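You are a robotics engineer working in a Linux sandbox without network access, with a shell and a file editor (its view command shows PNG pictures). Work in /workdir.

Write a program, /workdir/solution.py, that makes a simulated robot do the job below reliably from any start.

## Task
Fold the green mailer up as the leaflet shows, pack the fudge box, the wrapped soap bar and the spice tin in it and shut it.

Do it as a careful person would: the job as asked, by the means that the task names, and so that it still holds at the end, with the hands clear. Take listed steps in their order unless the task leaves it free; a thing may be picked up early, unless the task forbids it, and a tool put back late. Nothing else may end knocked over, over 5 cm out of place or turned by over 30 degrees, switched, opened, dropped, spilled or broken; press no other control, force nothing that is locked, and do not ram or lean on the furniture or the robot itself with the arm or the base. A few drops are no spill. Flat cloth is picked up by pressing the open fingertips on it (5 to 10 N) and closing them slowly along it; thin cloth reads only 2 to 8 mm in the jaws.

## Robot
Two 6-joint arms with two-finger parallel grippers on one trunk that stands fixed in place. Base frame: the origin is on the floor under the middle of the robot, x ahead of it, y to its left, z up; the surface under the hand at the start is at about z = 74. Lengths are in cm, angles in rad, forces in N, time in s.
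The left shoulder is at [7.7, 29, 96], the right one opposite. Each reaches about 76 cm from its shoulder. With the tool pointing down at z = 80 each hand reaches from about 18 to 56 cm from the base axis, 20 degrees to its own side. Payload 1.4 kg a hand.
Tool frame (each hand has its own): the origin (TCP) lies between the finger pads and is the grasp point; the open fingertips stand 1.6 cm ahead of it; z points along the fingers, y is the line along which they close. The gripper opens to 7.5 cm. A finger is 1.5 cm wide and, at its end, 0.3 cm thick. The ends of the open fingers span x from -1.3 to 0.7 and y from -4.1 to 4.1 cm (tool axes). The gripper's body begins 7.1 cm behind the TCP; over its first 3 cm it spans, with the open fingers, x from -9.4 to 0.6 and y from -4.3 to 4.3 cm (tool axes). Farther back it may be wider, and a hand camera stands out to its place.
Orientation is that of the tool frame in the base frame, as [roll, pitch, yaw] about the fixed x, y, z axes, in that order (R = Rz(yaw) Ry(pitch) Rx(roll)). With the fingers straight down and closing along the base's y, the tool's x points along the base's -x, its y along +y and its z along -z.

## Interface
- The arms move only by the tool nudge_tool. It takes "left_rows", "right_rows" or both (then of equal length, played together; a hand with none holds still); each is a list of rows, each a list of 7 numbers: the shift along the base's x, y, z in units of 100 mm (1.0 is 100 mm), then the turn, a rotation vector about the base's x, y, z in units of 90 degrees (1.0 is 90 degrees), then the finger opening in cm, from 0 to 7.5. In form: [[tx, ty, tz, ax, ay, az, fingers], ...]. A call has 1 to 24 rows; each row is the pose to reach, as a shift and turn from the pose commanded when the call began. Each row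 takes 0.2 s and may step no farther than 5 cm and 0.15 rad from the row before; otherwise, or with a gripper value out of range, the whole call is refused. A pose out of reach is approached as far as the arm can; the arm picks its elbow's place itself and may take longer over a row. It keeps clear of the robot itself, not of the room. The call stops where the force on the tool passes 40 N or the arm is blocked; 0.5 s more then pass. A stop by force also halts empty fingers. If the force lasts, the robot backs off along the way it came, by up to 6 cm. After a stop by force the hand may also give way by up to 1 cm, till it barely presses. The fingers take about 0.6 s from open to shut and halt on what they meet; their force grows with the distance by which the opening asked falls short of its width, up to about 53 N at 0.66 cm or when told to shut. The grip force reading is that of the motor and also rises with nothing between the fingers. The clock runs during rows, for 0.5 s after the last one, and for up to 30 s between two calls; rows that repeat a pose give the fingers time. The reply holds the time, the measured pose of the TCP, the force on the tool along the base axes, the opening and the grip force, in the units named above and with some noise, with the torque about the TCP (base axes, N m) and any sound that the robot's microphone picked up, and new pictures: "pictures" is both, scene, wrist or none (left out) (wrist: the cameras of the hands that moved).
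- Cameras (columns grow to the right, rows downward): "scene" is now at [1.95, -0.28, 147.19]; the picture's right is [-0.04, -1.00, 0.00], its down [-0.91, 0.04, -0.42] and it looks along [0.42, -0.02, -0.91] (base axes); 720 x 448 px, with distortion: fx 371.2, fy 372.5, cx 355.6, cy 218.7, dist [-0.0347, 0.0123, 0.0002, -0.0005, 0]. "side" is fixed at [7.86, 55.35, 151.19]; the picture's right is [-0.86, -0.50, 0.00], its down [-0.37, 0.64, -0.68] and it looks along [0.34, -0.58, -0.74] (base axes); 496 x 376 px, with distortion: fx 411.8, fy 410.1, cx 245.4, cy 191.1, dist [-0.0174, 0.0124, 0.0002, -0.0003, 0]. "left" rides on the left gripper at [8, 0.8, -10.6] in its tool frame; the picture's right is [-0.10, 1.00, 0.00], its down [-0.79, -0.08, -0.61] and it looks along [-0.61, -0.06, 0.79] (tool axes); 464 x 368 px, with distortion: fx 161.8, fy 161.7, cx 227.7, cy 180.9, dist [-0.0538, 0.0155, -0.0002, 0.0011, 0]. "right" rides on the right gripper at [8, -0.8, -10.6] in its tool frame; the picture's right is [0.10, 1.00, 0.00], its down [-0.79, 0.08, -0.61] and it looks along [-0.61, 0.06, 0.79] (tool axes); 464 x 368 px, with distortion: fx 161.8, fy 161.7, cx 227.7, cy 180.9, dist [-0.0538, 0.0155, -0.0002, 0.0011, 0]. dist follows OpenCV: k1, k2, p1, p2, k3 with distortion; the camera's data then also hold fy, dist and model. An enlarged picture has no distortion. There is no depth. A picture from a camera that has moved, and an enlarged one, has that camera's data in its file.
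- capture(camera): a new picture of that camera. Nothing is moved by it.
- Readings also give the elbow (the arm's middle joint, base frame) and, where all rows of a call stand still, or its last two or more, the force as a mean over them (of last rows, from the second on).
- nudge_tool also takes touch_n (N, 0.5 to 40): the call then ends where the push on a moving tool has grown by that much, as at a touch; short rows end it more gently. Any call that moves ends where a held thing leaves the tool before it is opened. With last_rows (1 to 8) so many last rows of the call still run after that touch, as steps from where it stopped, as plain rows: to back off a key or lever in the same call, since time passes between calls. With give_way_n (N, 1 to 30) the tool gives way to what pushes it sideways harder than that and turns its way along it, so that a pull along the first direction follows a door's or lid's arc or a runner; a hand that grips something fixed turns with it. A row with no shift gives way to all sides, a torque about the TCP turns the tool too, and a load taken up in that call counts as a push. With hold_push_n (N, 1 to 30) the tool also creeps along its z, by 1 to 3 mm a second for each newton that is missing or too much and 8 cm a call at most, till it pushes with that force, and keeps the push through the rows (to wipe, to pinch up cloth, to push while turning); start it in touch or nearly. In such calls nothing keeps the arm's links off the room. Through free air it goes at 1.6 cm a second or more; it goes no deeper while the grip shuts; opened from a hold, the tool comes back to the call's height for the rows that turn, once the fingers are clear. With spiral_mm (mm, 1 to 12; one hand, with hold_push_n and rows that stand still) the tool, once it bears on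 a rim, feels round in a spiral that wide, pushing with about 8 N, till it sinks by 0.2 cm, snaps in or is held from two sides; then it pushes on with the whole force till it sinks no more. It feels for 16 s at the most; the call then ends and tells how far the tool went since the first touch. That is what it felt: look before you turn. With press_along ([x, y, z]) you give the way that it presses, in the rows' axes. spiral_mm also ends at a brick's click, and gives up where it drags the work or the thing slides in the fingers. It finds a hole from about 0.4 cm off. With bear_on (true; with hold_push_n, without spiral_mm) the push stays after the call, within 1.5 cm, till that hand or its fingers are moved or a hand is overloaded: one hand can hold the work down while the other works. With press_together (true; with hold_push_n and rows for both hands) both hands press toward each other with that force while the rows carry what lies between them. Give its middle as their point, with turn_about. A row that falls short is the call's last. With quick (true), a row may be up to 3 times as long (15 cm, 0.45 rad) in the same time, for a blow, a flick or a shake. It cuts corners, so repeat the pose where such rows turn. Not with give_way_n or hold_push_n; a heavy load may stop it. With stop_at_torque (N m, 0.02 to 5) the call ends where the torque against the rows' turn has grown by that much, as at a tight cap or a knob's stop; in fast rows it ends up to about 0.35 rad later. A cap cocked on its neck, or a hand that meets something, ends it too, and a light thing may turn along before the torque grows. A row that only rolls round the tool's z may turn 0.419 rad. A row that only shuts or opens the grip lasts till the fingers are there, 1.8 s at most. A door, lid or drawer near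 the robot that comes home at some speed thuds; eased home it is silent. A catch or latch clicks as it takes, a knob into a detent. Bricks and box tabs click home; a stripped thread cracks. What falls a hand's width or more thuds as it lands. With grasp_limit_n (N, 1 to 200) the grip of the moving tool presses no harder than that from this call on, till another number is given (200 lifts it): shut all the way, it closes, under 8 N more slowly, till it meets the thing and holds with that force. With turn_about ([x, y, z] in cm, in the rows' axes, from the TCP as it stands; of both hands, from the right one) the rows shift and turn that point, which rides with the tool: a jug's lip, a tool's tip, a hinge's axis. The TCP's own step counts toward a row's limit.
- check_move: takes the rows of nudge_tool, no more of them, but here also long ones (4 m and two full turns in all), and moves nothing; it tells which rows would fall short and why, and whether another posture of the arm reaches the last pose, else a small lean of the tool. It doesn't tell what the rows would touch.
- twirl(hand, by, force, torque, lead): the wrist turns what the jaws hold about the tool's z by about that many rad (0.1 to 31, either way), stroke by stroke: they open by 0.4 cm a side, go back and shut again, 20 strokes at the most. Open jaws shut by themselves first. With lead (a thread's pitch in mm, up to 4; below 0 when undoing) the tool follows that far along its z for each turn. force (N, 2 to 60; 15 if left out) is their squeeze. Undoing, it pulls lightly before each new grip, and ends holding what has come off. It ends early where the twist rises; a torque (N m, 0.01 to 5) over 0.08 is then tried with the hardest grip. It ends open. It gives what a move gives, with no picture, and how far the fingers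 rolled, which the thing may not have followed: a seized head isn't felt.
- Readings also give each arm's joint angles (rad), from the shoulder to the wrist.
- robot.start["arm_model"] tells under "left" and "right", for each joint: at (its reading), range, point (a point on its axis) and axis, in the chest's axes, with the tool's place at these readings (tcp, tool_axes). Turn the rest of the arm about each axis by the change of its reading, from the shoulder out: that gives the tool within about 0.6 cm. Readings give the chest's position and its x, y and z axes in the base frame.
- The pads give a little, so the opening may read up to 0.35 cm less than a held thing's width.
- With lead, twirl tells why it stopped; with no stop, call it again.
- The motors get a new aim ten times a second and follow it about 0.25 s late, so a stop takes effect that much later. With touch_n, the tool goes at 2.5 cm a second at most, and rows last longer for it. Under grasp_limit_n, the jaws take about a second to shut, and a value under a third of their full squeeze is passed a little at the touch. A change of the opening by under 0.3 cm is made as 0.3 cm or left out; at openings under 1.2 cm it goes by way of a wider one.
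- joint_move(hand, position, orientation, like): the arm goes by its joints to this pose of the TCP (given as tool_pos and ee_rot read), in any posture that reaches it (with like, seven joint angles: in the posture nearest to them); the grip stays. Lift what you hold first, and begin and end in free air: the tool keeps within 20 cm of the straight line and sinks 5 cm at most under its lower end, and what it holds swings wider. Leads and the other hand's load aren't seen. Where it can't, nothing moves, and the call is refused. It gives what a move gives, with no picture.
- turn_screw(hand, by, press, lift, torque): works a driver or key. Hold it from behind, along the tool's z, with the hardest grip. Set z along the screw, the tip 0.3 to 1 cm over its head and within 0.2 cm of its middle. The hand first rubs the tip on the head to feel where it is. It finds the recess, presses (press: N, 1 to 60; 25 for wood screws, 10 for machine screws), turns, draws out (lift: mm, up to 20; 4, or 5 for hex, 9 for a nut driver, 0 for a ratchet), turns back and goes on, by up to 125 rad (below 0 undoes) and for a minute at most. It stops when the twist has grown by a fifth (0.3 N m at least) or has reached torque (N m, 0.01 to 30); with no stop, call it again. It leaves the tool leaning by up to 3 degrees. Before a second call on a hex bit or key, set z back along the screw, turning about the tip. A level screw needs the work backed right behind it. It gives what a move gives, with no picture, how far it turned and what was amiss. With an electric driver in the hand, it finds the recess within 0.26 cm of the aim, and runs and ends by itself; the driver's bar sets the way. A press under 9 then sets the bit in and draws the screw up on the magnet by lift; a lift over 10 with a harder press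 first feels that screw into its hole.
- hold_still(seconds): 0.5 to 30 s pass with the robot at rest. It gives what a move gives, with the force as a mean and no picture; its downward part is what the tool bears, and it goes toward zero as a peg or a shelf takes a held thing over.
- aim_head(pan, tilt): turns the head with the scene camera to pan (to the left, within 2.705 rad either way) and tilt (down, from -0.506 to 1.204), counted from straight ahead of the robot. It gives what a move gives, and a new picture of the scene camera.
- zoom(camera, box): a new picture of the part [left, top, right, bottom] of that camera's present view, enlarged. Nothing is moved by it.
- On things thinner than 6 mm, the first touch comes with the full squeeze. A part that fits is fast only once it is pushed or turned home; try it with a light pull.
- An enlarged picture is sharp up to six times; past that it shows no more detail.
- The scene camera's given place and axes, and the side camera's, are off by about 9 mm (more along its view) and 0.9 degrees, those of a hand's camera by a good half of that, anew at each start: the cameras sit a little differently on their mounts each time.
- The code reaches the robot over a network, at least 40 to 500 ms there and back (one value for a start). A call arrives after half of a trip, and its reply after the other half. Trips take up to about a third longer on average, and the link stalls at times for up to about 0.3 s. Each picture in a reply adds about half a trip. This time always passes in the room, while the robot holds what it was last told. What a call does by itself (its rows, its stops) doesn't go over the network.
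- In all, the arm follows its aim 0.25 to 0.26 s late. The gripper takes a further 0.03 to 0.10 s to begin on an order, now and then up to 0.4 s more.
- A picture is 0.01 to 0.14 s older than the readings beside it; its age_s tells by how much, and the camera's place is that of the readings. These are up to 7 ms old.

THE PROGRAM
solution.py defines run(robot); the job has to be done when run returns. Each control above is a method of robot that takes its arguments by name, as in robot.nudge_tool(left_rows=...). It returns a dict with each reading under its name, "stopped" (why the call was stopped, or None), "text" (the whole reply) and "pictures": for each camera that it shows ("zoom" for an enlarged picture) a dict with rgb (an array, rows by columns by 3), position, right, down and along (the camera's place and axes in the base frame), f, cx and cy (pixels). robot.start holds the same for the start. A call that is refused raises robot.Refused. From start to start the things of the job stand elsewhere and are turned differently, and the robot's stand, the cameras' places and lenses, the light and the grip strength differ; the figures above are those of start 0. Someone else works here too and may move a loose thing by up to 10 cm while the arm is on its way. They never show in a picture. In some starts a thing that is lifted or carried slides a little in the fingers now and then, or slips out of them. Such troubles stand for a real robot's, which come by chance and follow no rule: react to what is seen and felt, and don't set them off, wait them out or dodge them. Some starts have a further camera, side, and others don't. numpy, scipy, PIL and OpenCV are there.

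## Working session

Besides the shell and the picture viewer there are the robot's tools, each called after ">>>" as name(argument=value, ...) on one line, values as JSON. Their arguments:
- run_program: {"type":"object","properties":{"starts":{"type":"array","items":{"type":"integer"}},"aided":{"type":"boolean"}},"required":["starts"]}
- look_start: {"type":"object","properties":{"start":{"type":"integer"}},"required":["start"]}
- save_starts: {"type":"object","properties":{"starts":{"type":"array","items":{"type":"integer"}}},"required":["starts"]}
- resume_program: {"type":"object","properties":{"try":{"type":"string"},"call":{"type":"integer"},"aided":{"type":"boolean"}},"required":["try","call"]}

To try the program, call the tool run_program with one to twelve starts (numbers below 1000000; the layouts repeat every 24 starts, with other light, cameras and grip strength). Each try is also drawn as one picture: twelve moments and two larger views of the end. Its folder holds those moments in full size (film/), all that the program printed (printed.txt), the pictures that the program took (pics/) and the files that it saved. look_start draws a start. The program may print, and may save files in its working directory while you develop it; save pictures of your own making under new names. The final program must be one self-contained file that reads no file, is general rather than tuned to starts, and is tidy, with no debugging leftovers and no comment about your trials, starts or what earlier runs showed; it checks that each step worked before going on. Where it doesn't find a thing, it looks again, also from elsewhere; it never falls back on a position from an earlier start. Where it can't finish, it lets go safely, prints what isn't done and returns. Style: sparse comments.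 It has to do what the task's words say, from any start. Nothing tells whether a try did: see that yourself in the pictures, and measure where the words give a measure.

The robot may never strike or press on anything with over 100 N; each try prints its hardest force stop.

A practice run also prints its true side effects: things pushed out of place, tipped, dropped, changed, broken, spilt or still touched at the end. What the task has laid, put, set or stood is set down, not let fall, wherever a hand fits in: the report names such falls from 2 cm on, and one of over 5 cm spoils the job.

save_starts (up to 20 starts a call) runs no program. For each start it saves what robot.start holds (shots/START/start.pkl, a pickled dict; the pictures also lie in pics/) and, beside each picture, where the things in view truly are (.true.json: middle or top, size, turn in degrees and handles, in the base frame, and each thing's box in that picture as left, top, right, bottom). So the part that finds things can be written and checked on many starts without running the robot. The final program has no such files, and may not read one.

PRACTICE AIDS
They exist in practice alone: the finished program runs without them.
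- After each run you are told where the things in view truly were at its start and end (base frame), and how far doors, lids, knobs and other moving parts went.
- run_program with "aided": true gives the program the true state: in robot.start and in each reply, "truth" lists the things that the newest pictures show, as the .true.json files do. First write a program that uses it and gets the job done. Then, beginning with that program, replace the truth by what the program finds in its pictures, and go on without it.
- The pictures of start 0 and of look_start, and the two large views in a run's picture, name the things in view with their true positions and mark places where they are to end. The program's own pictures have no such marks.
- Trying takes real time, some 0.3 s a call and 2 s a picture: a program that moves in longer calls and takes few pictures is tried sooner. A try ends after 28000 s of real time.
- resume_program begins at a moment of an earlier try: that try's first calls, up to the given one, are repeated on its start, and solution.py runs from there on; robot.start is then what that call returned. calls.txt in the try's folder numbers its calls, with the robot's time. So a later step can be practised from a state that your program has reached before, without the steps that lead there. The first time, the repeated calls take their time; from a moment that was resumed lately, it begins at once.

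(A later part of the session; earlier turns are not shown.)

```bash
cd /workdir && cat src/a_motion.py src/b_model.py
```

```text
"""Folds the green mailer, packs the fudge, the soap and the tin in it, and shuts it."""
import copy
import re
from contextlib import suppress

import cv2
import numpy as np
from scipy import ndimage
from scipy.optimize import least_squares
from scipy.spatial.transform import Rotation

HANDS = ("left", "right")
SIDE = {"left": -1, "right": 1}
OTHER = {"left": "right", "right": "left"}
TABLE = 74.0
rad, ramp, norm = np.radians, np.interp, np.linalg.norm


class Stopped(Exception):
    """A move was cut short."""


class Stuck(Exception):
    """A step could not be done."""


def vec(*values):
    return np.array(values, float)


def unit(v):
    return np.asarray(v, float) / norm(v)


def turned(vector):
    return cv2.Rodrigues(np.asarray(vector, float))[0]


def rotvec(R):
    return Rotation.from_matrix(R).as_rotvec()


def rot(axis, degrees):
    return turned(unit(axis) * rad(degrees))


def cos_sin(degrees):
    return np.cos(rad(degrees)), np.sin(rad(degrees))


def frame(z, x):
    z = unit(z)
    x = unit(x - z * (x @ z))
    return np.stack([x, np.cross(z, x), z], 1)


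def twist(point, axis):
    S = np.zeros((4, 4))
    S[:3, :3] = np.cross(np.eye(3), axis)
    S[:3, 3] = np.cross(point, axis)
    return S


def swings(twists, angles):
    a = np.asarray(angles)[..., None, None]
    return np.eye(4) + np.sin(a) * twists + (1 - np.cos(a)) * (twists @ twists)


def carried(T, points):
    return (T[..., :3, :3] @ points[..., None])[..., 0] + T[..., :3, 3]


X, Y, Z = np.eye(3)
TCP, TIP, PALM, CAMERA = vec(0, 0, 0), vec(0, 0, 1.6), vec(0.6, 0, -7.1), vec(8, 0, -11.7)
HAND_CORNERS = vec((-9.4, -5, -9), (-9.4, 5, -9), (11, -4.4, -11.7), (11, 4.4, -11.7))


# ---------------------------------------------------------------- the arms

class Kinematics:
    JOINTS = [0, 1, 3, 4, 5, 6]

    def __init__(self, model, chest):
        self.at = np.array(model["at"])[self.JOINTS]
        self.low, self.high = np.array(model["range"])[self.JOINTS].T
        self.point = np.array(model["point"])[self.JOINTS] + chest
        self.axis = np.array([unit(model["axis"][i]) for i in self.JOINTS])
        self.tcp = np.array(model["tcp"]) + chest
        self.R = Rotation.from_matrix(np.array(model["tool_axes"]).T).as_matrix()
        self.twists = np.array([twist(p, a) for p, a in zip(self.point, self.axis)])

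    def corrected(self, offsets, shift, tilt):
        new, B, foot = copy.copy(self), turned([*tilt, 0]), self.point[0]
        new.at, new.axis, new.R = self.at - offsets, self.axis @ B.T, B @ self.R
        new.point, new.tcp = ((p - foot) @ B.T + foot + shift for p in (self.point, self.tcp))
        new.twists = np.array([twist(p, a) for p, a in zip(new.point, new.axis)])
        return new

    def links(self, q):
        T = swings(self.twists, q - self.at)
        for i in range(1, 6):
            T[..., i, :, :] = T[..., i - 1, :, :] @ T[..., i, :, :]
        return T

    def pose(self, q):
        T = self.links(q)[..., 5, :, :]
        return carried(T, self.tcp), T[..., :3, :3] @ self.R

    def jacobian(self, q, at=TCP):
        T = self.links(q)
        axes = (T[:, :3, :3] @ self.axis[..., None])[..., 0]
        return np.cross(axes, carried(T[5], self.tcp + self.R @ at) - carried(T, self.point)), axes

    def solve(self, p, R, q):
        """Joint angles for a pose, and by how much they miss it. Out of reach, the place counts more than the lean."""
        low, high = np.maximum(self.low + 0.04, [-9, -9, 0.35, -9, -9, -9]), self.high - 0.04
        for weight in [20] * 25 + [4] * 15:
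            pq, Rq = self.pose(q)
            turn = rotvec(R @ Rq.T)
            miss = norm(np.r_[p - pq, 20 * turn])
            if miss < 3e-3:
                break
            levers, axes = self.jacobian(q)
            J = np.r_[levers.T, weight * axes.T]
            for _ in range(2):
                step = J.T @ np.linalg.solve(J @ J.T + 0.5 * np.eye(6), np.r_[p - pq, weight * turn])
                J = J * np.where(step > 0, q < high, q > low)
            q = np.clip(q + step * min(1, 0.4 / (np.abs(step).max() + 1e-9)), low, high)
        return q, miss

    def reach(self, goal):
        """The joint angles for a goal, sought from a middling posture, and by how much they miss it."""
        ahead = goal.p - 20 * goal.R[:, 2] - self.point[0]
        home = self.point[3] - self.point[0]
        pan = np.arctan2(np.cross(home, ahead) @ self.axis[0], home[:2] @ ahead[:2])
        seeds = [vec(self.at[0] + pan, 0.5, 1.7, 1.0, 1.57, roll) for roll in (0, -1.4, 1.4)]
        return min((self.solve(goal.p, goal.R, q) for q in seeds), key=lambda found: round(found[1], 2))

    def spheres(self, q, grip, load=0):
        """Balls that fill the hand, a load of that radius in it, and the forearm."""
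        balls = [(0, 0, 0.5, load)] if load else []
        for z, back, thick in ((1.3, 0.9, 0.35), (0.2, 1.7, 0.5), (-1.2, 2.9, 0.75), (-2.6, 4.2, 1.1), (-4, 5.6, 1.6), (-5.6, 7.8, 2.3)):
            balls += [(x, side * (grip + thick) / 2, z, max(thick / 2, 0.4))
                      for x in np.linspace(0.4 - back, 0.2, int(back / 1.7) + 2) for side in (-1, 1)]
        wide = max(5, grip / 2 + 2.7) - 1.5
        balls += [(x, y, -8.6, 1.7) for x in np.linspace(-8.1, -0.7, 5) for y in np.linspace(-wide, wide, 4)]
        balls += [(-4.4, 0, z, 3.2) for z in (-12, -14.5, -17)] + [(x, 0, -12.8, 0.9) for x in (0, 2, 4, 6)] + [(8.7, 0, -11.7, 2.5)]
        balls, T = np.array(balls), self.links(q)
        hand = (balls[:, :3] @ self.R.T + self.tcp) @ T[..., 5, :3, :3].swapaxes(-1, -2) + T[..., 5, None, :3, 3]
        mix = np.zeros((9, 6))
        mix[:6, 2], mix[:6, 3] = np.linspace(1, 0, 6), np.linspace(0, 1, 6)
        mix[6:, 3], mix[6:, 4], mix[6:, 5] = (0.5, 0, 0), (0.5, 1, 0), (0, 0, 1)
        motor = carried(T[..., 4:5, :, :], self.point[4] + 3.2 * self.axis[4] * np.sign(self.axis[4] @ (self.point[4] - self.point[5])))
        return np.concatenate([hand, mix @ carried(T, self.point), motor], -2), np.r_[balls[:, 3], [4.2] * 9, 3.6]


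class Goal:
    """A pose of the TCP, a finger opening, and the force that the hand is to exert there."""

    def __init__(self, p, R, grip=None, force=(0, 0, 0), q=None):
        self.p, self.R, self.grip, self.force, self.q = np.asarray(p, float), R, grip, np.array(force, float), q

    def shifted(self, by):
        return Goal(self.p + by, self.R, self.grip)

    def raised(self, by):
        return self.shifted(Z * by)

    def backed(self, by):
        return self.shifted(-self.R[:, 2] * by)

    def slack(self):
        return self.shifted(0)

    def pushing(self, force):
        return Goal(self.p, self.R, self.grip, self.force + force)

    def opened(self, grip):
        return Goal(self.p, self.R, grip, self.force)


class Arm:
    """Turns wanted poses into commands that allow for the joints' friction and softness."""
    FRICTION = vec(0.005, 0.017, 0.014, 0.018, 0.018, 0.015)
    STIFFNESS = vec(80, 80, 80, 10, 10, 10) * 100

    def __init__(self, hand, start):
        self.hand, self.contact = hand, TIP
        self.nominal = self.kin = Kinematics(start["arm_model"][hand], np.array(start["chest position"]))
        self.read(start)
        self.rebase()
        self.grip = 7.5

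    def read(self, reply):
        h = self.hand
        self.reading = np.array(reply[h + "_tool_pos"], float), Rotation.from_euler("xyz", reply[h + "_ee_rot"]).as_matrix()
        self.joints, self.width = np.array(reply[h + "_joint angles"], float), reply[h + "_grip_width"]
        self.strain = norm(reply[h + "_wrist_force"])
        self.q = self.nominal.solve(*self.reading, self.joints[Kinematics.JOINTS])[0]

    def rebase(self):
        self.sent, self.want, self.lead, self.force = self.reading, self.q, np.zeros(6), np.zeros(3)
        self.adrift = True

    def point(self, at=TIP):
        p, R = self.kin.pose(self.q)
        return p + R @ at

    @property
    def here(self):
        return Goal(*self.kin.pose(self.q), self.grip)

    @property
    def shortfall(self):
        p, R = self.kin.pose(self.want)
        return p + R @ TIP - self.point()

    @property
    def exerted(self):
        """The force that the fingertips exert, judged by how far they fall short."""
        levers = self.kin.jacobian(self.q, TIP)[0]
        return self.force + np.linalg.solve(levers.T / self.STIFFNESS @ levers, self.shortfall)

    def path(self, goal, speed):
        """Joint angles and forces, row by row, from the last command to the goal."""
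        q, (p, R) = self.want, self.kin.pose(self.want)
        if goal.q is not None:
            probe = self.kin.pose(np.linspace(q, goal.q, 7))[0]
            n = int(max(norm(np.diff(probe, axis=0), axis=1).sum() / speed, np.abs(goal.q - q).max() / 0.1)) + 1
            qs = np.linspace(q, goal.q, n + 1)
        else:
            turn = rotvec(goal.R @ R.T)
            n = int(max(norm(goal.p - p) / speed, norm(turn) / 0.08, norm(goal.force - self.force) / 4)) + 1
            qs = [q]
            for s in np.arange(1, n + 1) / n:
                qs.append(self.kin.solve(p + (goal.p - p) * s, turned(turn * s) @ R, qs[-1])[0])
        return np.c_[qs, np.linspace(self.force, goal.force, n + 1)]

    def command(self, q, force, grip):
        self.lead = np.clip(self.lead + (q - self.want) * 4, np.minimum(-self.FRICTION, self.lead),
                            np.maximum(self.FRICTION, self.lead))
        self.want, self.force, self.grip = q, force, grip
        aim = q + self.lead + self.kin.jacobian(q, self.contact)[0] @ force / self.STIFFNESS
        p, R = self.nominal.pose(np.clip(aim, self.kin.low + 0.01, self.kin.high - 0.01))
        x, _, z = p + R @ CAMERA
        return p + X * max(0, ramp(z, [94, 100], [ramp(abs(R[0, 1]), [0.7, 0.95], [19, 20.5]), 10]) - x), R, grip

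    def correction(self):
        error = self.want - self.q
        held, way = self.nominal.solve(*self.sent, self.q)[0] - self.q, np.sign(error)
        self.lead = np.where(np.abs(error) > 0.002, way * np.clip(held * way, 0.85 * self.FRICTION, 0.05), held - error)
        return self.command(self.want, self.force, self.grip)


class Body:
    def __init__(self, robot):
        self.robot, self.clicked = robot, set()
        self.arm = {h: Arm(h, robot.start) for h in HANDS}

    def move(self, ways, speed=2.5, rest=0, **options):
        """Runs each hand through its goals; the hands reach their n-th goals together."""
        rows = {h: [] for h in ways}
        for i in range(max(map(len, ways.values()))):
            goals = {h: way[min(i, len(way) - 1)] for h, way in ways.items()}
            paths = {h: self.arm[h].path(goal, speed) for h, goal in goals.items()}
            n = max(map(len, paths.values())) - 1
            for h, path in paths.items():
                arm, grip = self.arm[h], goals[h].grip
                grips = np.linspace(arm.grip, arm.grip if grip is None else grip, n + 1)
                states = np.array([ramp(np.linspace(0, len(path) - 1, n + 1), range(len(path)), c) for c in path.T]).T
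                rows[h] += [arm.command(state[:6], state[6:], g) for state, g in zip(states[1:], grips[1:])]
        self.play({h: seq + seq[-1:] * rest for h, seq in rows.items()}, **options)

    def settle(self, *hands):
        for _ in range(2):
            off = [h for h in hands if norm(self.arm[h].shortfall) > 0.15]
            self.play({h: [self.arm[h].correction()] * 2 for h in off})

    def anchor(self, h):
        """A stop leaves the commanded pose only roughly known; a move by joints sets it outright."""
        arm, (p, R) = self.arm[h], self.arm[h].sent
        try:
            arm.read(self.robot.joint_move(hand=h, position=p.tolist(), like=arm.joints.tolist(),
                                           orientation=Rotation.from_matrix(R).as_euler("xyz").tolist()))
            arm.adrift = False
        except self.robot.Refused:
            pass

    def fingers(self, grips, rest=3, **options):
        for h, grip in grips.items():
            self.arm[h].grip = grip
        self.play({h: [self.arm[h].sent + (grip,)] * rest for h, grip in grips.items()}, **options)

    def play(self, rows, carrying=False, **options):
        """Plays rows of commanded poses. Unless the hand is carrying, card that leaves the fingers is no loss."""
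        movers, missed = set(rows), 0
        while any(rows.values()):
            rows, args = self.shortened(rows), dict(options)
            for h, seq in rows.items():
                p0, R0 = self.arm[h].sent
                args[h + "_rows"] = [[*map(float, (p - p0) / 10), *map(float, rotvec(R @ R0.T) / (np.pi / 2)), float(grip)]
                                     for p, R, grip in seq[:24]]
            reply = self.robot.nudge_tool(**args)
            if "click" in reply["text"] and len(movers) == 1:
                self.clicked |= movers
            lost = not carrying and re.search(r"stopped in row (\d+).*left the tool", reply["text"])
            short = re.findall(r"(\w+) hand out of reach.*?row (\d+).*?short by ([\d.]+) cm and ([\d.]+) rad", reply["text"])
            played = int(lost[1]) - 1 if lost else int(short[0][1]) if short else 24
            for h, arm in self.arm.items():
                arm.read(reply)
                if lost:
                    rows.setdefault(h, [arm.sent + (arm.grip,)] * max(map(len, rows.values())))
                    arm.sent, arm.adrift = arm.reading, True
                elif h in rows:
                    arm.sent = rows[h][:played][-1][:2]
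            for h, _, distance, angle in short:
                missed, self.arm[h].adrift = missed + float(distance) + 4 * float(angle) + 0.05, True
            if not lost and (reply["stopped"] or missed > 1.3):
                for h in HANDS if reply["stopped"] else rows:
                    self.arm[h].rebase()
                raise Stopped(reply["stopped"] or "out of reach")
            rows = {h: seq[played:] for h, seq in rows.items()}

    def shortened(self, rows):
        """The same rows, with more put in wherever a step would be too long."""
        out, last = {h: [] for h in rows}, {h: self.arm[h].sent for h in rows}
        for step in zip(*rows.values()):
            step = dict(zip(rows, step))
            turn = {h: rotvec(step[h][1] @ last[h][1].T) for h in rows}
            n = 1 + int(max(max(norm(step[h][0] - last[h][0]) / 4.8, norm(turn[h]) / 0.145) for h in rows))
            for h, (p, R, grip) in step.items():
                p0, R0 = last[h]
                out[h] += [(p0 + (p - p0) * s, turned(turn[h] * s) @ R0, grip) for s in np.arange(1, n + 1) / n]
                last[h] = (p, R)
        return out


# ---------------------------------------------------------------- the mailer
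# Its axes: u along it to the right, v toward the lid, z up. Each panel has its parent, a point and
# the direction of its crease, and its outline on the flat blank. The base's own fold is how far it
# rocks back under the lid's weight.

def blank_panels():
    def mirrored(half):
        return half + [(-u, v) for u, v in half[::-1]]

    notch = [(1.05 * np.cos(a), -11.8 + 1.05 * np.sin(a)) for a in rad([72, 36, 0])]
    panels = {
        "base": (None, (0, 5.65), (-1, 0), mirrored([(9.8, -5.65), (9.8, 5.65)])),
        "front": ("base", (0, -5.65), (-1, 0), mirrored(notch + [(9.5, -11.8), (9.5, -5.65)])),
        "back": ("base", (0, 5.65), (1, 0), mirrored([(9.5, 5.65), (9.5, 11.75)])),
        "lid": ("back", (0, 11.75), (1, 0), mirrored([(8.73, 11.75), (8.73, 22.8)])),
        "flap": ("lid", (0, 22.8), (1, 0), mirrored([(8.26, 22.8), (8.26, 26.2), (7.9, 27.25), (7.2, 27.95), (6.2, 28.3)])),
    }
    ear = [(9.5, 6.1), (14.3, 6.1), (14.76, 6.55), (14.76, 9.98), (12.25, 11.4), (9.5, 11.62)]
    wing = [(8.73, 11.95), (10.15, 12.5), (11.25, 13.2), (12.35, 14.35), (13.3, 15.7), (13.93, 16.85), (13.93, 20.28), (8.73, 22.17)]
    for h, s in SIDE.items():
        for name, parent, outline in (
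                ("outer", "base", [(9.8, -5.8), (15.93, -5.8), (15.93, 5.8), (9.8, 5.8)]),
                ("top", h + " outer", [(15.93, -5.42), (16.57, -5.42), (16.57, 5.42), (15.93, 5.42)]),
                ("inner", h + " top", [(16.57, -5.39), (22.56, -5.07), (22.56, 5.07), (16.57, 5.39)]),
                ("front ear", "front", [(u, -v) for u, v in ear[::-1]]), ("back ear", "back", ear), ("wing", "lid", wing)):
            panels[h + " " + name] = (parent, (s * outline[0][0], 0), (0, -s), [(s * u, v) for u, v in outline[::s]])
    return panels


CARD = 0.3
PANELS = blank_panels()
NAMES = list(PANELS)
PARENTS = [NAMES.index(p[0] or "base") for p in PANELS.values()]
HINGES = np.array([twist(vec(*p[1], 0), vec(*p[2], 0)) for p in PANELS.values()])
OUTLINES = [np.array(p[3]) for p in PANELS.values()]
SIDE_PARTS = ("outer", "top", "inner", "front ear", "back ear")
WINGS = [h + " wing" for h in HANDS]


def panel_map():
    """Which panel covers each millimetre of the blank (-1: none)."""
    cells = np.full((640, 640), -1, np.int16)
    for i, outline in enumerate(OUTLINES):
        cv2.fillPoly(cells, [np.round((outline[:, ::-1] + 32) * 80).astype(np.int32)], i, shift=3)
    return cells


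PANEL_MAP = panel_map()


def panel_at(uv):
    cell = np.clip(uv * 10 + 320.5, 0, 639).astype(int)
    return PANEL_MAP[cell[..., 0], cell[..., 1]]


def placements(states):
    """The panels' frames for states of x, y, turn and the creases' folds (cm and degrees)."""
    T = swings(HINGES, rad(states[..., 3:]))
    T[..., 0, :, :] = swings(twist(TCP, Z), rad(states[..., 2] - 90)) @ T[..., 0, :, :]
    T[..., 0, :2, 3] += states[..., :2]
    T[..., 0, 2, 3] += TABLE + CARD / 2
    for i in range(1, len(NAMES)):
        T[..., i, :, :] = T[..., PARENTS[i], :, :] @ T[..., i, :, :]
    return T


class Mailer:
    """Where the mailer lies, and how far each crease is folded."""

    def __init__(self, state):
        self.state = np.r_[state, np.zeros(len(NAMES) + 3 - len(state))]
        self.x, self.y, self.turn = self.state[:3]
        self.origin, self.R = vec(self.x, self.y, TABLE), rot(Z, self.turn - 90)

    def __getitem__(self, crease):
        return self.state[NAMES.index(crease) + 3]

    def roll(self, h):
        return self[h + " top"] + self[h + " inner"]

    @property
    def latched(self):
        return [h for h in HANDS if self[h + " outer"] > 78 and self.roll(h) > 160]

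    def folded(self, folds):
        return Mailer(np.r_[self.state[:3], [folds.get(name, self[name]) for name in NAMES]])

    def at(self, x, y, turn=0):
        return Mailer(np.r_[x, y, turn, self.state[3:]])

    def pitched(self, degrees, lift):
        """Tipped over its back crease, or for a negative angle over its front crease."""
        new, pivot, R = copy.copy(self), Y * np.copysign(5.65, degrees), rot(X, -degrees)
        new.origin, new.R = self.point(pivot - R @ pivot + Z * lift), self.R @ R
        return new

    def point(self, local):
        return self.origin + local @ self.R.T

    def local(self, point, hand="right"):
        return (point - self.origin) @ self.R * vec(SIDE[hand], 1, 1)

    def surface(self):
        uv = np.mgrid[-23:23:0.6, -12:29:0.6].reshape(2, -1).T
        panel = panel_at(uv)
        return carried(placements(self.state)[panel], np.c_[uv, np.zeros(len(uv))])[panel >= 0]

    def goal(self, hand, point, z, x, grip=None, force=(0, 0, 0), at=TIP):
        """Brings the tool's point `at` to a point. It is given for the right hand; the left gets the mirror image."""
        mirror = vec(SIDE[hand], 1, 1)
        R = self.R @ frame(mirror * z, mirror * x)
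        return Goal(self.point(mirror * point) - R @ (at * vec(1, SIDE[hand], 1)), R, grip, self.R @ (mirror * force))


# ---------------------------------------------------------------- ways through free air

class Room:
    """Distances to the table, the robot's front, some points and some balls."""
    CORNER, CELLS = vec(8, -64, TABLE), (80, 128, 44)

    def __init__(self, points, balls=((), ())):
        free = np.ones(self.CELLS, bool)
        cells = np.round(points - self.CORNER).astype(int)
        free[tuple(cells[((cells >= 0) & (cells < self.CELLS)).all(1)].T)] = False
        for centre, radius in zip(*balls):
            low, high = (np.clip(centre - self.CORNER + way * radius + 0.5, 0, self.CELLS).astype(int) for way in (-1, 1))
            block = tuple(map(slice, low, high))
            free[block] &= norm(np.moveaxis(np.mgrid[block], 0, -1) + self.CORNER - centre, axis=-1) > radius
        self.distance = ndimage.distance_transform_edt(free).astype(np.float32) - 0.2

    def clearance(self, points):
        cells = np.clip(points - self.CORNER + 0.5, 0, np.array(self.CELLS) - 1).astype(int)
        front = np.maximum(points[..., 0] - 14.5, points[..., 2] - 90)
        beyond = np.maximum(points[..., 2] - TABLE - self.CELLS[2], 0)
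        return np.minimum(self.distance[cells[..., 0], cells[..., 1], cells[..., 2]] + beyond,
                          np.minimum(points[..., 2] - TABLE + 0.7, front))

    def route(self, arm, goal, load=0):
        """Goals that take the arm to a goal: straight by its joints if that is clear, else by two postures on the way."""
        kin, grip = arm.kin, max(arm.grip, goal.grip)
        start, end = arm.want, kin.reach(goal)[0]
        blend = np.array([ramp(np.linspace(0, 3, 37), range(4), row) for row in np.eye(4)]).T

        def costs(vias):
            nodes = np.concatenate([np.tile(start, (len(vias), 1, 1)), vias, np.tile(end, (len(vias), 1, 1))], 1)
            points, radii = kin.spheres(blend @ nodes, grip, load)
            danger = np.maximum(2.4 + 0.3 * radii - (self.clearance(points) - radii), 0).max(-1) ** 3
            steps = norm(np.diff(points[:, :, ::6], axis=1), axis=-1).max(-1)
            return steps.sum(-1), (steps * 2 * (danger[:, 1:] + danger[:, :-1])).sum(-1)

        best = np.linspace(start, end, 4)[1:3]
        if costs(best[None])[1][0] < 6:
            return [Goal(goal.p, goal.R, goal.grip, q=end)]
        outward = -Y * SIDE[arm.hand]
        near = [[q] + [kin.solve(p + shift, R, q)[0] for shift in
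                       (-7 * R[:, 2], 9 * Z, 10 * outward + 4 * Z, 6 * Z - 7 * X, 16 * outward + 10 * Z - 5 * X)]
                for q in (start, end) for p, R in [kin.pose(q)]]
        vias = np.array([best] + [[a, b] for a in near[0] for b in near[1]])
        noise, low = np.random.default_rng(0), np.maximum(kin.low + 0.06, [-9, -9, 0.5, -9, -9, -9])
        for spread in np.geomspace(0.25, 0.04, 9):
            kept = vias[np.argsort(sum(costs(vias)))[:4]]
            changes = noise.normal(size=(10, 4, 2, 6)) * (noise.random((10, 4, 2, 6)) < 0.5) * vec(0.5, 0.6, 0.7, 1, 1, 1.5)
            vias = np.r_[kept, np.clip(kept + spread * changes, low, kin.high - 0.06).reshape(-1, 2, 6)]
        return [Goal(*kin.pose(q), opening, q=q) for q, opening in zip((*vias[np.argmin(sum(costs(vias)))], end), (grip, grip, goal.grip))]
```

```bash
cd /workdir && cat src/c_vision.py src/c_watch.py
```

```text
# ---------------------------------------------------------------- pictures

def edge_samples(step=0.7):
    """Points along the panels' outlines: the panel, the place, the direction, the kind of edge, and its crease."""
    rings = list(enumerate(OUTLINES))
    rings += [(0, vec(u, v) + vec((-0.22, 1), (0.22, 1), (0.22, -1), (-0.22, -1))) for u in (-9.17, 9.17) for v in (-2.95, 2.95)]
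    found = []
    for panel, ring in rings:
        for a, b in zip(ring, np.roll(ring, -1, 0)):
            along, count = unit(b - a), max(1, round(norm(b - a) / step))
            for point in a + (b - a) * (np.arange(count)[:, None] + 0.5) / count:
                beyond = panel_at(point + vec(along[1], -along[0]) * vec(0.15, 0.5, 0.9)[:, None])
                kind = "cut" if beyond[0] in (-1, panel) else "crease"
                found.append((panel, [*point, 0], [*along, 0], "rim" if (beyond < 0).all() else kind, max(panel, beyond[0])))
    return map(np.array, zip(*found))


EDGE_PANEL, EDGE_POINT, EDGE_ALONG, EDGE_KIND, EDGE_CREASE = edge_samples()


def nudged(pose, change):
    return pose[0] + pose[1] @ change[:3], pose[1] @ turned(change[3:])


class View:
    def __init__(self, picture, pose, balls=((), ())):
        self.pose, self.dist = pose, picture.get("dist")
        self.focus, self.centre = vec(picture["f"], picture.get("fy", picture["f"])), vec(picture["cx"], picture["cy"])
        self.image = cv2.GaussianBlur(picture["rgb"].astype(np.float32), (0, 0), 0.8)
        self.size = np.array(self.image.shape[1::-1])
        self.hidden = np.zeros(self.image.shape[:2], np.uint8)
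        for centre, radius in zip(*balls):
            self.hide(centre, radius)

    def hide(self, centre, radius):
        toward = centre - self.pose[0]
        if toward @ self.pose[1][:, 2] > radius:
            ring = frame(toward, self.pose[1][:, 0])[:, :2] @ np.array(cos_sin(np.arange(0, 360, 30)))
            cv2.fillPoly(self.hidden, [self.pixels(centre + ring.T * radius).astype(np.int32)], 1)

    def pixels(self, points, pose=None):
        p, R = pose or self.pose
        seen = (points - p) @ R
        x, y = (seen[..., i] / np.maximum(seen[..., 2], 0.5) for i in (0, 1))
        if self.dist is not None:
            k1, k2, p1, p2 = self.dist[:4]
            r = np.minimum(x * x + y * y, 4)
            gain = 1 + k1 * r + k2 * r * r
            x, y = x * gain + 2 * p1 * x * y + p2 * (r + 2 * x * x), y * gain + 2 * p2 * x * y + p1 * (r + 2 * y * y)
        return np.stack([x, y], -1) * self.focus + self.centre

    def sample(self, image, pixels):
        return cv2.remap(image, pixels.astype(np.float32), None, cv2.INTER_LINEAR, borderMode=cv2.BORDER_REPLICATE)

    def cells(self, pixels):
        return tuple(np.moveaxis(np.clip(pixels + 0.5, 0, self.size - 1).astype(int), -1, 0)[::-1])

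    def shows(self, pixels):
        return ((pixels > 3) & (pixels < self.size - 4)).all(-1) & (self.hidden[self.cells(pixels)] == 0)

    def from_above(self, grid, height):
        """The logarithms of the colours at a grid of places at that height, and where they are in view."""
        pixels = self.pixels(np.dstack([grid, np.full(grid.shape[:2], TABLE + height)]))
        return np.log(self.sample(self.image, pixels) + 4), self.shows(pixels)

    def rim(self, points, along, pose, reach):
        """Where green gives way to another colour near these points of an outline."""
        at = self.pixels(points, pose)
        way = self.pixels(points + 0.05 * along, pose) - at
        way /= norm(way, axis=1, keepdims=True) + 1e-9
        out, steps = way[:, ::-1] * (-1, 1), np.arange(-reach - 2, reach + 2.1, 0.5)
        line = at[:, None] + out[:, None] * steps[:, None]
        colour = sum(self.sample(self.image, line + way[:, None] * k) for k in (-1, 0, 1)) / 3 + 3
        excess, green = colour[..., 1] - colour[..., 0], np.log(colour[..., 1] / colour[..., 0])
        fall = excess[:, 2:-4] - excess[:, 4:-2]
        score = fall * (green[:, :-6] > 0.2) * (green[:, 6:] < 0.15) * np.exp(-(steps[3:-3] / reach) ** 2)
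        i, k = np.arange(len(at)), np.clip(score.argmax(1), 1, score.shape[1] - 2)
        before, peak, after = (fall[i, k + j] for j in (-1, 0, 1))
        offset = steps[k + 3] + 0.5 * np.clip(0.5 * (before - after) / np.minimum(before - 2 * peak + after, -1e-3), -1, 1)
        found = at + out * offset[:, None]
        return (score[i, k] > 2) & self.shows(found) & ((points - pose[0]) @ pose[1][:, 2] > 3), found, out

    def resect(self, blank, pose, reaches, doubt):
        """The camera's pose as the flat blank's outline tells it, and the weight that this has."""
        points = blank.point(EDGE_POINT[EDGE_KIND == "rim"] + Z * CARD)
        along, change = EDGE_ALONG[EDGE_KIND == "rim"] @ blank.R.T, np.zeros(6)
        for reach in reaches:
            good, found, out = self.rim(points, along, nudged(pose, change), reach)

            def misses(c):
                return np.r_[((self.pixels(points[good], nudged(pose, c)) - found[good]) * out[good]).sum(1), 0.3 * c / doubt]

            fit = least_squares(misses, change, loss="cauchy", f_scale=max(0.5, reach / 5), x_scale=doubt, max_nfev=12)
            change = fit.x
        if (np.abs(fit.fun) < 0.5).sum() < max(60, 0.7 * good.sum()):
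            return None
        spread = np.linalg.inv(fit.jac.T @ fit.jac) * 0.5 ** 2 + np.diag(np.repeat([0.06, 0.002], 3) ** 2)
        return nudged(pose, change), np.linalg.cholesky(np.linalg.inv(spread)).T


CELL = 0.25
GRID = np.moveaxis(np.mgrid[10:90:CELL, -62:62:CELL], 0, -1)


def silhouette(view, mailer):
    """What the mailer covers of the table's grid, as this view sees it."""
    cover, eye = np.zeros(GRID.shape[:2], np.uint8), view.pose[0]
    for T, outline in zip(placements(mailer.state), OUTLINES):
        corners = carried(T, np.c_[outline, np.zeros(len(outline))]) - eye
        ground = (eye + corners * (TABLE + CARD - eye[2]) / corners[:, 2:])[:, :2]
        cv2.fillPoly(cover, [np.round((ground - GRID[0, 0])[:, ::-1] / CELL * 8).astype(np.int32)], 1, shift=3)
    return cover


def locate(view, mailer, turns):
    """Shifts and turns the mailer to where its silhouette covers the green best."""
    colour, shown = view.from_above(GRID, CARD)
    green = (np.clip((colour[..., 1] - colour[..., 0] - 0.17) * 10, -1, 1) * shown).astype(np.float32)[::2, ::2]
    best = (-np.inf, mailer)
    for turn in turns:
        trial = mailer.at(42, 0, mailer.turn + turn)
        cover = silhouette(view, trial)[::2, ::2].astype(np.float32)
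        kernel = (1.5 * cover - 0.5 * cv2.dilate(cover, np.ones((7, 7))))[:140, 54:194]
        match = cv2.filter2D(green, -1, kernel, anchor=(70, 64), borderType=cv2.BORDER_CONSTANT)
        i, j = np.unravel_index(match.argmax(), match.shape)
        best = max(best, (match[i, j] / cover.sum(), trial.at(*GRID[2 * i, 2 * j], trial.turn)), key=lambda b: b[0])
    return best


def table_edge(view, mailer):
    """How far ahead the bare top begins."""
    colour, shown = view.from_above(GRID, 0)
    warm = colour[..., 0] - colour[..., 2]
    bare = shown & (np.abs(GRID[..., 1]) < 42) & (cv2.dilate(silhouette(view, mailer), np.ones((9, 9))) == 0)
    wood = np.median(warm[bare & (np.abs(GRID[..., 0] - mailer.x + 2) < 6)])
    share = ((warm > 0.68 * wood) & bare).sum(1) / np.maximum(bare.sum(1), 1)
    rise = np.convolve(share, np.repeat([1, -1], 12), "same")
    return GRID[np.argmax(rise * (GRID[:, 0, 0] > 13) * (GRID[:, 0, 0] < mailer.x)), 0, 0] + 0.5


def clutter(view, mailer):
    """Points that fill what stands about: the leaflet, known by its green drawings, and large yellowish things."""
    colour, shown = view.from_above(GRID, 0)
    red, blue = (cv2.blur(colour[..., i] - colour[..., 1], (5, 5)) for i in (0, 2))
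    rest = shown & (GRID[..., 0] > mailer.x - 8) & (cv2.dilate(silhouette(view, mailer), np.ones((13, 13))) == 0)
    yellow = -blue - red - np.median((-blue - red)[rest & (np.abs(GRID[..., 1]) < 30)])
    points = [np.zeros((0, 3))]
    for mask, close, least, grow, height in ((red < -0.2, 41, 10, 3, 26), (yellow > 0.12, 13, 60, 0.5, 9)):
        mask = cv2.morphologyEx((mask & rest).astype(np.uint8), cv2.MORPH_OPEN, np.ones((5, 5)))
        count, labels = cv2.connectedComponents(cv2.morphologyEx(mask, cv2.MORPH_CLOSE, np.ones((close, close))))
        for part in (labels == i for i in range(1, count)):
            if (part & (mask > 0)).sum() * CELL ** 2 > least:
                hull = cv2.fillConvexPoly(np.zeros_like(mask), cv2.convexHull(cv2.findNonZero(part.astype(np.uint8))), 1)
                foot = GRID[::4, ::4][ndimage.distance_transform_edt(hull == 0)[::4, ::4] * CELL <= grow]
                points += [np.c_[foot, np.full(len(foot), TABLE + z)] for z in range(height + 1)]
    return np.concatenate(points)


# ---------------------------------------------------------------- the goods
# They are of two kinds: the tin, and the blocks (the fudge box and the soap bar), which are nearly of a size.

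HEIGHT, HALF_SIZES = 2, {"tin": [(2.5, 2.5)], "block": [(3.75, 2.25), (3.42, 2.2)]}


def good_outline(half):
    """Points along the four sides of a good's top and of its foot, from its middle, and their outward directions."""
    along, circular = np.linspace(-0.88, 0.88, 8), half[0] == half[1]
    out = np.dstack(cos_sin(np.arange(4)[:, None] * 90 + 45 * along * circular))
    ring = (out if circular else out + out[..., ::-1] * along[:, None]) * half
    return (np.array([np.dstack([ring, np.full((4, 8), z / 2)]) for z in (HEIGHT, -HEIGHT)]),
            np.array([np.dstack([out, np.zeros((4, 8))])] * 2))


def redness(colours):
    return np.clip(5 * (np.log(colours + 8) @ vec(1, -1.8, 0.8)) - 1, 0, 1)


def unlike_card(colours):
    return colours[..., 1] + 3 < 1.23 * (colours[..., 0] + 3)


class Good:
    def __init__(self, kind, half, centre, axes, support=1.0):
        self.kind, self.half, self.centre, self.axes, self.support = kind, half, centre, axes, support

    def surface(self):
        points = np.array([good_outline(self.half)[0] * (s, s, 1) for s in (1, 0.6, 0.2)])
        return self.centre + points.reshape(-1, 3) @ self.axes.T

    def overlaps(self, other):
        return norm((self.surface() - other.centre)[:, :2], axis=1).min() < 1.9


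class Outlines:
    """Holds the outlines of goods against the crisp edges of a picture; shadows and wood grain are softer."""
    WAYS = 12

    def __init__(self, view):
        self.view, self.red, logs = view, redness(view.image), np.log(view.image + 8)
        logs -= cv2.GaussianBlur(logs, (0, 0), 3)
        dx, dy = (cv2.Sobel(logs, cv2.CV_32F, *order) / 8 for order in ((1, 0), (0, 1)))
        grain = cv2.medianBlur(np.uint8(np.minimum(norm(np.dstack([dx, dy]), axis=-1) * 2000, 255)), 41) / 2000
        ways = [map(float, cos_sin(180 * k / self.WAYS)) for k in range(self.WAYS)]
        across = np.array([norm(dy * c - dx * s, axis=-1) - norm(dx * c + dy * s, axis=-1) for c, s in ways])
        strength = (np.maximum(across, 0) / (2.5 * grain + 0.004)) ** 1.5
        self.marks = np.float32(strength / (1 + strength))
        self.spread = np.array([cv2.GaussianBlur(cv2.dilate(mark, np.ones((5, 5))), (0, 0), 1) for mark in self.marks])

    def scores(self, half, centres, axes, marks, every=1):
        """A good must show an edge on each of its sides, and the tin is helped by its red lid."""
        view, (local, out) = self.view, (part[:, :, every // 2::every] for part in good_outline(half))
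        turn = axes.swapaxes(-1, -2)[..., None, None, :, :]
        points, way, out = centres[:, None, None, None] + local @ turn, np.cross(Z, out) @ turn, out @ turn
        at = view.pixels(points)
        way = view.pixels(points + 0.1 * way) - at
        ways = np.round(np.arctan2(way[..., 1], way[..., 0]) * self.WAYS / np.pi).astype(int) % self.WAYS
        seen = (local[..., 2] > 0) | (((view.pose[0] - points) * out).sum(-1) > 0)
        found = np.where(view.shows(at), marks[(ways, *view.cells(at))], 0.25) * seen
        red = self.red[view.cells(0.6 * at[:, 0] + 0.4 * at[:, 0].mean((1, 2), keepdims=True))].mean((1, 2))
        return ((found.sum((1, 2, 3)) / seen.sum((1, 2, 3)) + found.max(1).mean(-1).min(1)) / 2
                + red * (0.25 if half[0] == half[1] else -0.25))

    def fitted(self, kind, half, centre, axes):
        for step, count, marks in ((0.3, 2, self.spread), (0.12, 2, self.marks), (0.05, 1, self.marks)):
            moves = np.mgrid[(slice(-count, count + 1),) * 3].reshape(3, -1).T * step
            centres, turns = centre + moves * (X + Y), Rotation.from_rotvec(moves * Z / 4).as_matrix() @ axes
            scores = self.scores(half, centres, turns, marks) - 0.01 * (moves ** 2).sum(1)
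            centre, axes = centres[scores.argmax()], turns[scores.argmax()]
        return Good(kind, half, centre, axes, scores.max())

    def candidates(self, kind, places, least=0.37):
        centres = np.c_[places, np.full(len(places), TABLE + HEIGHT / 2)]
        centres, halves = centres[self.view.shows(self.view.pixels(centres))], HALF_SIZES[kind]
        turns, fits = [rot(Z, turn) for turn in range(0, 1 if kind == "tin" else 180, 12)], []
        scores = np.array([self.scores(np.mean(halves, 0), centres, axes, self.spread, 2) for axes in turns])
        while len(fits) < 24 and scores.max(initial=0) > least:
            k, i = np.unravel_index(scores.argmax(), scores.shape)
            fits += [self.fitted(kind, half, centres[i], turns[k]) for half in halves]
            scores[:, norm(centres - centres[i], axis=1) < 1.6] = 0
        return [good for good in fits if good.support > least]


def slide_in_hand(view, good):
    """How far along its first axis a held good lies from its place, as its ends show against the mailer."""
    slides, shares, tin = np.arange(-35, 36) / 10, np.arange(-26, 27) / 20, good.kind == "tin"
    near, far = vec(good.half[0], 0, 0.4 if tin else -HEIGHT / 2), vec(-good.half[0], 0, HEIGHT / 2)
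    points = slides[:, None, None] * X + (near + far) / 2 + shares[:, None] * (near - far) / 2
    colours = view.sample(view.image, view.pixels(good.centre + points @ good.axes.T))
    match = ((redness(colours) > 0.4 if tin else unlike_card(colours)) == (np.abs(shares) < 1)).mean(1)
    return np.median(slides[match == match.max()]) if match.max() > 0.82 else 0.0


def filling(view, mailer):
    """How many square centimetres of the tray's floor are covered."""
    places = np.moveaxis(np.mgrid[-8.4:8.4:CELL, -3:5:CELL, :1], 0, -1)[:, :, 0] + Z * (CARD + HEIGHT)
    return unlike_card(view.sample(view.image, view.pixels(mailer.point(places)))).sum() * CELL ** 2
# ---------------------------------------------------------------- following the folds

LEAST, MOST = np.array([{"base": (0, 30), "front": (-5, 125), "back": (-5, 125), "lid": (-30, 95), "flap": (-20, 140),
                         "outer": (-5, 94), "top": (-5, 95), "inner": (-10, 150), "ear": (-85, 130),
                         "wing": (-40, 130)}[name.split()[-1]] for name in NAMES]).T
LINKED = [{"base": 1, "back": 1}, {"base": 1, "back": 1, "front": -1}, {"back": 1, "lid": -1}, {"lid": 1, "flap": -1},
          *({h + " outer": 1, h + " inner": -1} for h in HANDS)]


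class Watch:
    """Fits the mailer's place and folds to a picture, by its green area and by the edges of its panels."""
    WAYS = 16

    def __init__(self, view, expected, changed):
        self.view, self.usual = view, expected.state
        self.doubt = np.r_[1.5, 1.5, 6, [25 if name in changed else 4 for name in NAMES]]
        self.fixed = [h + " top" for h in HANDS]
        for h in expected.latched:
            self.fixed += [f"{h} {part}" for part in SIDE_PARTS] + ["base", "front", "back"]
        self.doubt[[3 + NAMES.index(name) for name in self.fixed]] = 0.2 if len(self.fixed) > 2 else 3
        logs, shown = np.log(view.image + 5), view.hidden == 0
        green = np.clip(logs[..., 1] - logs[..., 0], -0.1, 0.5)
        small = cv2.resize(np.clip((green - 0.1) * 6, -1, 1) * shown, None, fx=0.5, fy=0.5, interpolation=cv2.INTER_AREA)
        self.green = np.dstack([np.maximum(small, 0), np.minimum(small, 0)])
        self.scale = view.focus[0] / norm(expected.origin - view.pose[0])
        slopes = [[cv2.Sobel(image, cv2.CV_32F, *order) / 8 for order in ((1, 0), (0, 1))] for image in (green, logs[..., 1])]
        self.marks = np.zeros((2, self.WAYS, *shown.shape), np.float32)
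        for k in range(self.WAYS):
            c, s = map(float, cos_sin(360 * k / self.WAYS))
            fall, step = (-(dx * c + dy * s) for dx, dy in slopes)
            fall, step = (np.maximum(across - 0.6 * np.abs(dy * c - dx * s), 0) for across, (dx, dy) in zip((fall, np.abs(step)), slopes))
            for kind, strength in enumerate((fall / 0.06 + step / 0.2, fall / 0.06 + step / 0.06)):
                self.marks[kind, k] = (strength ** 2 / (1 + strength ** 2) - 0.2) * shown
        self.marks[..., [0, -1], :] = self.marks[..., [0, -1]] = 0
        self.spread = np.array([[cv2.dilate(mark, np.ones((3, 3))) for mark in kind] for kind in self.marks])

    def outline(self, states):
        """The edges' samples in the picture: their pixels, outward ways, and lengths so far as they are in sight."""
        T = placements(states).astype(np.float32)
        R, origin = T[..., :3, :3], T[..., None, :3, 3]
        eye = (self.view.pose[0].astype(np.float32) - origin) @ R
        facing = np.sign(eye[:, EDGE_PANEL, 0, 2:])
        points = carried(T[:, EDGE_PANEL], EDGE_POINT + facing * Z * CARD / 2).astype(np.float32)
        at = self.view.pixels(points)
        way = self.view.pixels(points + (R[:, EDGE_PANEL] @ EDGE_ALONG[..., None])[..., 0]) - at
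        length = norm(way, axis=-1) + 1e-6
        local = (points[:, None] - origin) @ R
        share = local[..., 2] / (local[..., 2] - eye[..., 2] + 1e-4)
        crossed = panel_at(local[..., :2] + share[..., None] * (eye[..., :2] - local[..., :2]))
        seen = ~((share > 0.004) & (crossed == np.arange(len(NAMES))[:, None])).any(1)
        folded = np.clip(np.abs(states[:, 3 + EDGE_CREASE]) / 30 - 0.2, 0, 1)
        broadside = np.clip(0.4 + 7 * np.abs(eye[..., 0, 2]) / norm(eye[..., 0, :], axis=-1), 0, 1)[:, EDGE_PANEL]
        weight = seen * broadside * length / self.scale * np.where(EDGE_KIND == "crease", 0.4 * folded, 1)
        return at, way[..., ::-1] * (-1, 1) * facing / length[..., None], weight

    def marks_at(self, marks, pixels, out):
        ways = np.round(np.arctan2(out[..., 1], out[..., 0]) * self.WAYS / (2 * np.pi)).astype(int) % self.WAYS
        return marks[((EDGE_KIND == "crease") * 1, ways, *self.view.cells(pixels))]

    def scores(self, states):
        at, out, weight = self.outline(states)
        T = placements(states)
        corners = [carried(T[:, i, None], np.c_[outline, np.zeros(len(outline))]) for i, outline in enumerate(OUTLINES)]
        polygons = [np.round(self.view.pixels(c) * 4 - 2).astype(np.int32) for c in corners]
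        areas = []
        for rings in zip(*polygons):
            cover = np.zeros(self.green.shape, np.float32)
            for name, ring in zip(NAMES, rings):
                cv2.fillPoly(cover, [ring], (1, name not in ("base", "back")), shift=3)
            areas.append(np.vdot(cover, self.green) * 4 / self.scale ** 2)
        sunk = np.maximum(TABLE - 0.3 - np.concatenate(corners, 1)[..., 2].min(1), 0)
        return ((self.marks_at(self.spread, at, out) * weight).sum(1) + 0.7 * np.array(areas) - 5 * sunk ** 2
                - 1.2 * np.log1p(((states - self.usual) / self.doubt) ** 2).sum(1))

    def scanned(self, state, folds):
        way = np.r_[0, 0, 0, [folds.get(name, 0) for name in NAMES]]
        step = 1.5 if {"base", "back", "lid"} & set(folds) else 3
        states = state + way * step * np.arange(-80, 81)[:, None]
        states = states[((states[:, 3:] >= LEAST) & (states[:, 3:] <= MOST)).all(1)]
        return states[np.argmax(self.scores(states))]

    def refined(self, state, reaches):
        for reach in reaches:
            at, out, weight = self.outline(state + np.r_[np.zeros((1, len(state))), np.diag(self.doubt) / 100])
            steps = np.arange(-reach, reach + 0.1, 0.5)[:, None]
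            marks = self.marks_at(self.marks, at[0] + steps[..., None] * out[0], out[0])
            likely = np.exp(7 * marks - 2 * (steps / reach) ** 2)
            near = np.abs(steps - steps[likely.argmax(0), 0]) < 2.1
            offsets = (steps * likely * near).sum(0) / (likely * near).sum(0)
            weight = weight[0] * np.maximum(marks.max(0), 0)
            slopes, off = ((at[1:] - at[0]) * out[0]).sum(-1) * 100, (state - self.usual) / self.doubt
            change = np.zeros(len(state))
            for width in (reach, reach / 2, reach / 3):
                trust, pull = weight / (1 + ((offsets - change @ slopes) / width) ** 2), 6 / (1 + (off + change) ** 2)
                change = np.linalg.solve(slopes * trust @ slopes.T + np.diag(pull + reach), slopes * trust @ offsets - pull * off)
            state = state + change * self.doubt
            state[3:] = np.clip(state[3:], LEAST, MOST)
        return state

    def fitted(self, state):
        state = np.r_[state[:3], np.clip(state[3:], LEAST, MOST)]
        moves = [folds for folds in [{name: 1} for name in NAMES] + LINKED if not set(folds) & set(self.fixed)]
        for folds in moves:
            if any(self.doubt[3 + NAMES.index(name)] > 10 for name in folds):
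                state = self.scanned(state, folds)
        state = self.refined(state, (14, 10, 7, 5, 4))
        for folds in moves:
            state = self.scanned(state, folds)
        return self.refined(state, (7, 5, 4, 3, 3))

    def support(self, state):
        """How much of the cut edges that should be in sight is there."""
        at, out, weight = self.outline(state[None])
        weight = weight * self.view.shows(at) * (EDGE_KIND != "crease")
        return (weight * (self.marks_at(self.spread, at, out) > 0.3)).sum() / (weight.sum() + 5)


def lid_from_side(view, mailer):
    """From the head, a lid ajar looks much like a shut one; from the side it doesn't."""
    states = np.array([mailer.folded({"lid": lid, "flap": flap}).state for lid in range(10, 93, 2) for flap in range(25, 125, 9)])
    return Mailer(states[np.argmax(Watch(view, mailer, ("lid", "flap")).scores(states))])


def follow(view, guesses, changed):
    """The mailer that fits the picture best, sought from these guesses, and the support that it has."""
    watch, starts = Watch(view, guesses[0], changed), []
    for guess in guesses + [locate(view, guess, range(-12, 13, 4))[1] for guess in guesses]:
        if all(np.abs((guess.state - other) / np.r_[1, 1, 3, [8] * len(NAMES)]).max() > 1 for other in starts):
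            starts.append(guess.state)
    found = np.array([watch.fitted(state) for state in starts])
    best = found[np.argmax(watch.scores(found))]
    return Mailer(best), watch.support(best)
```

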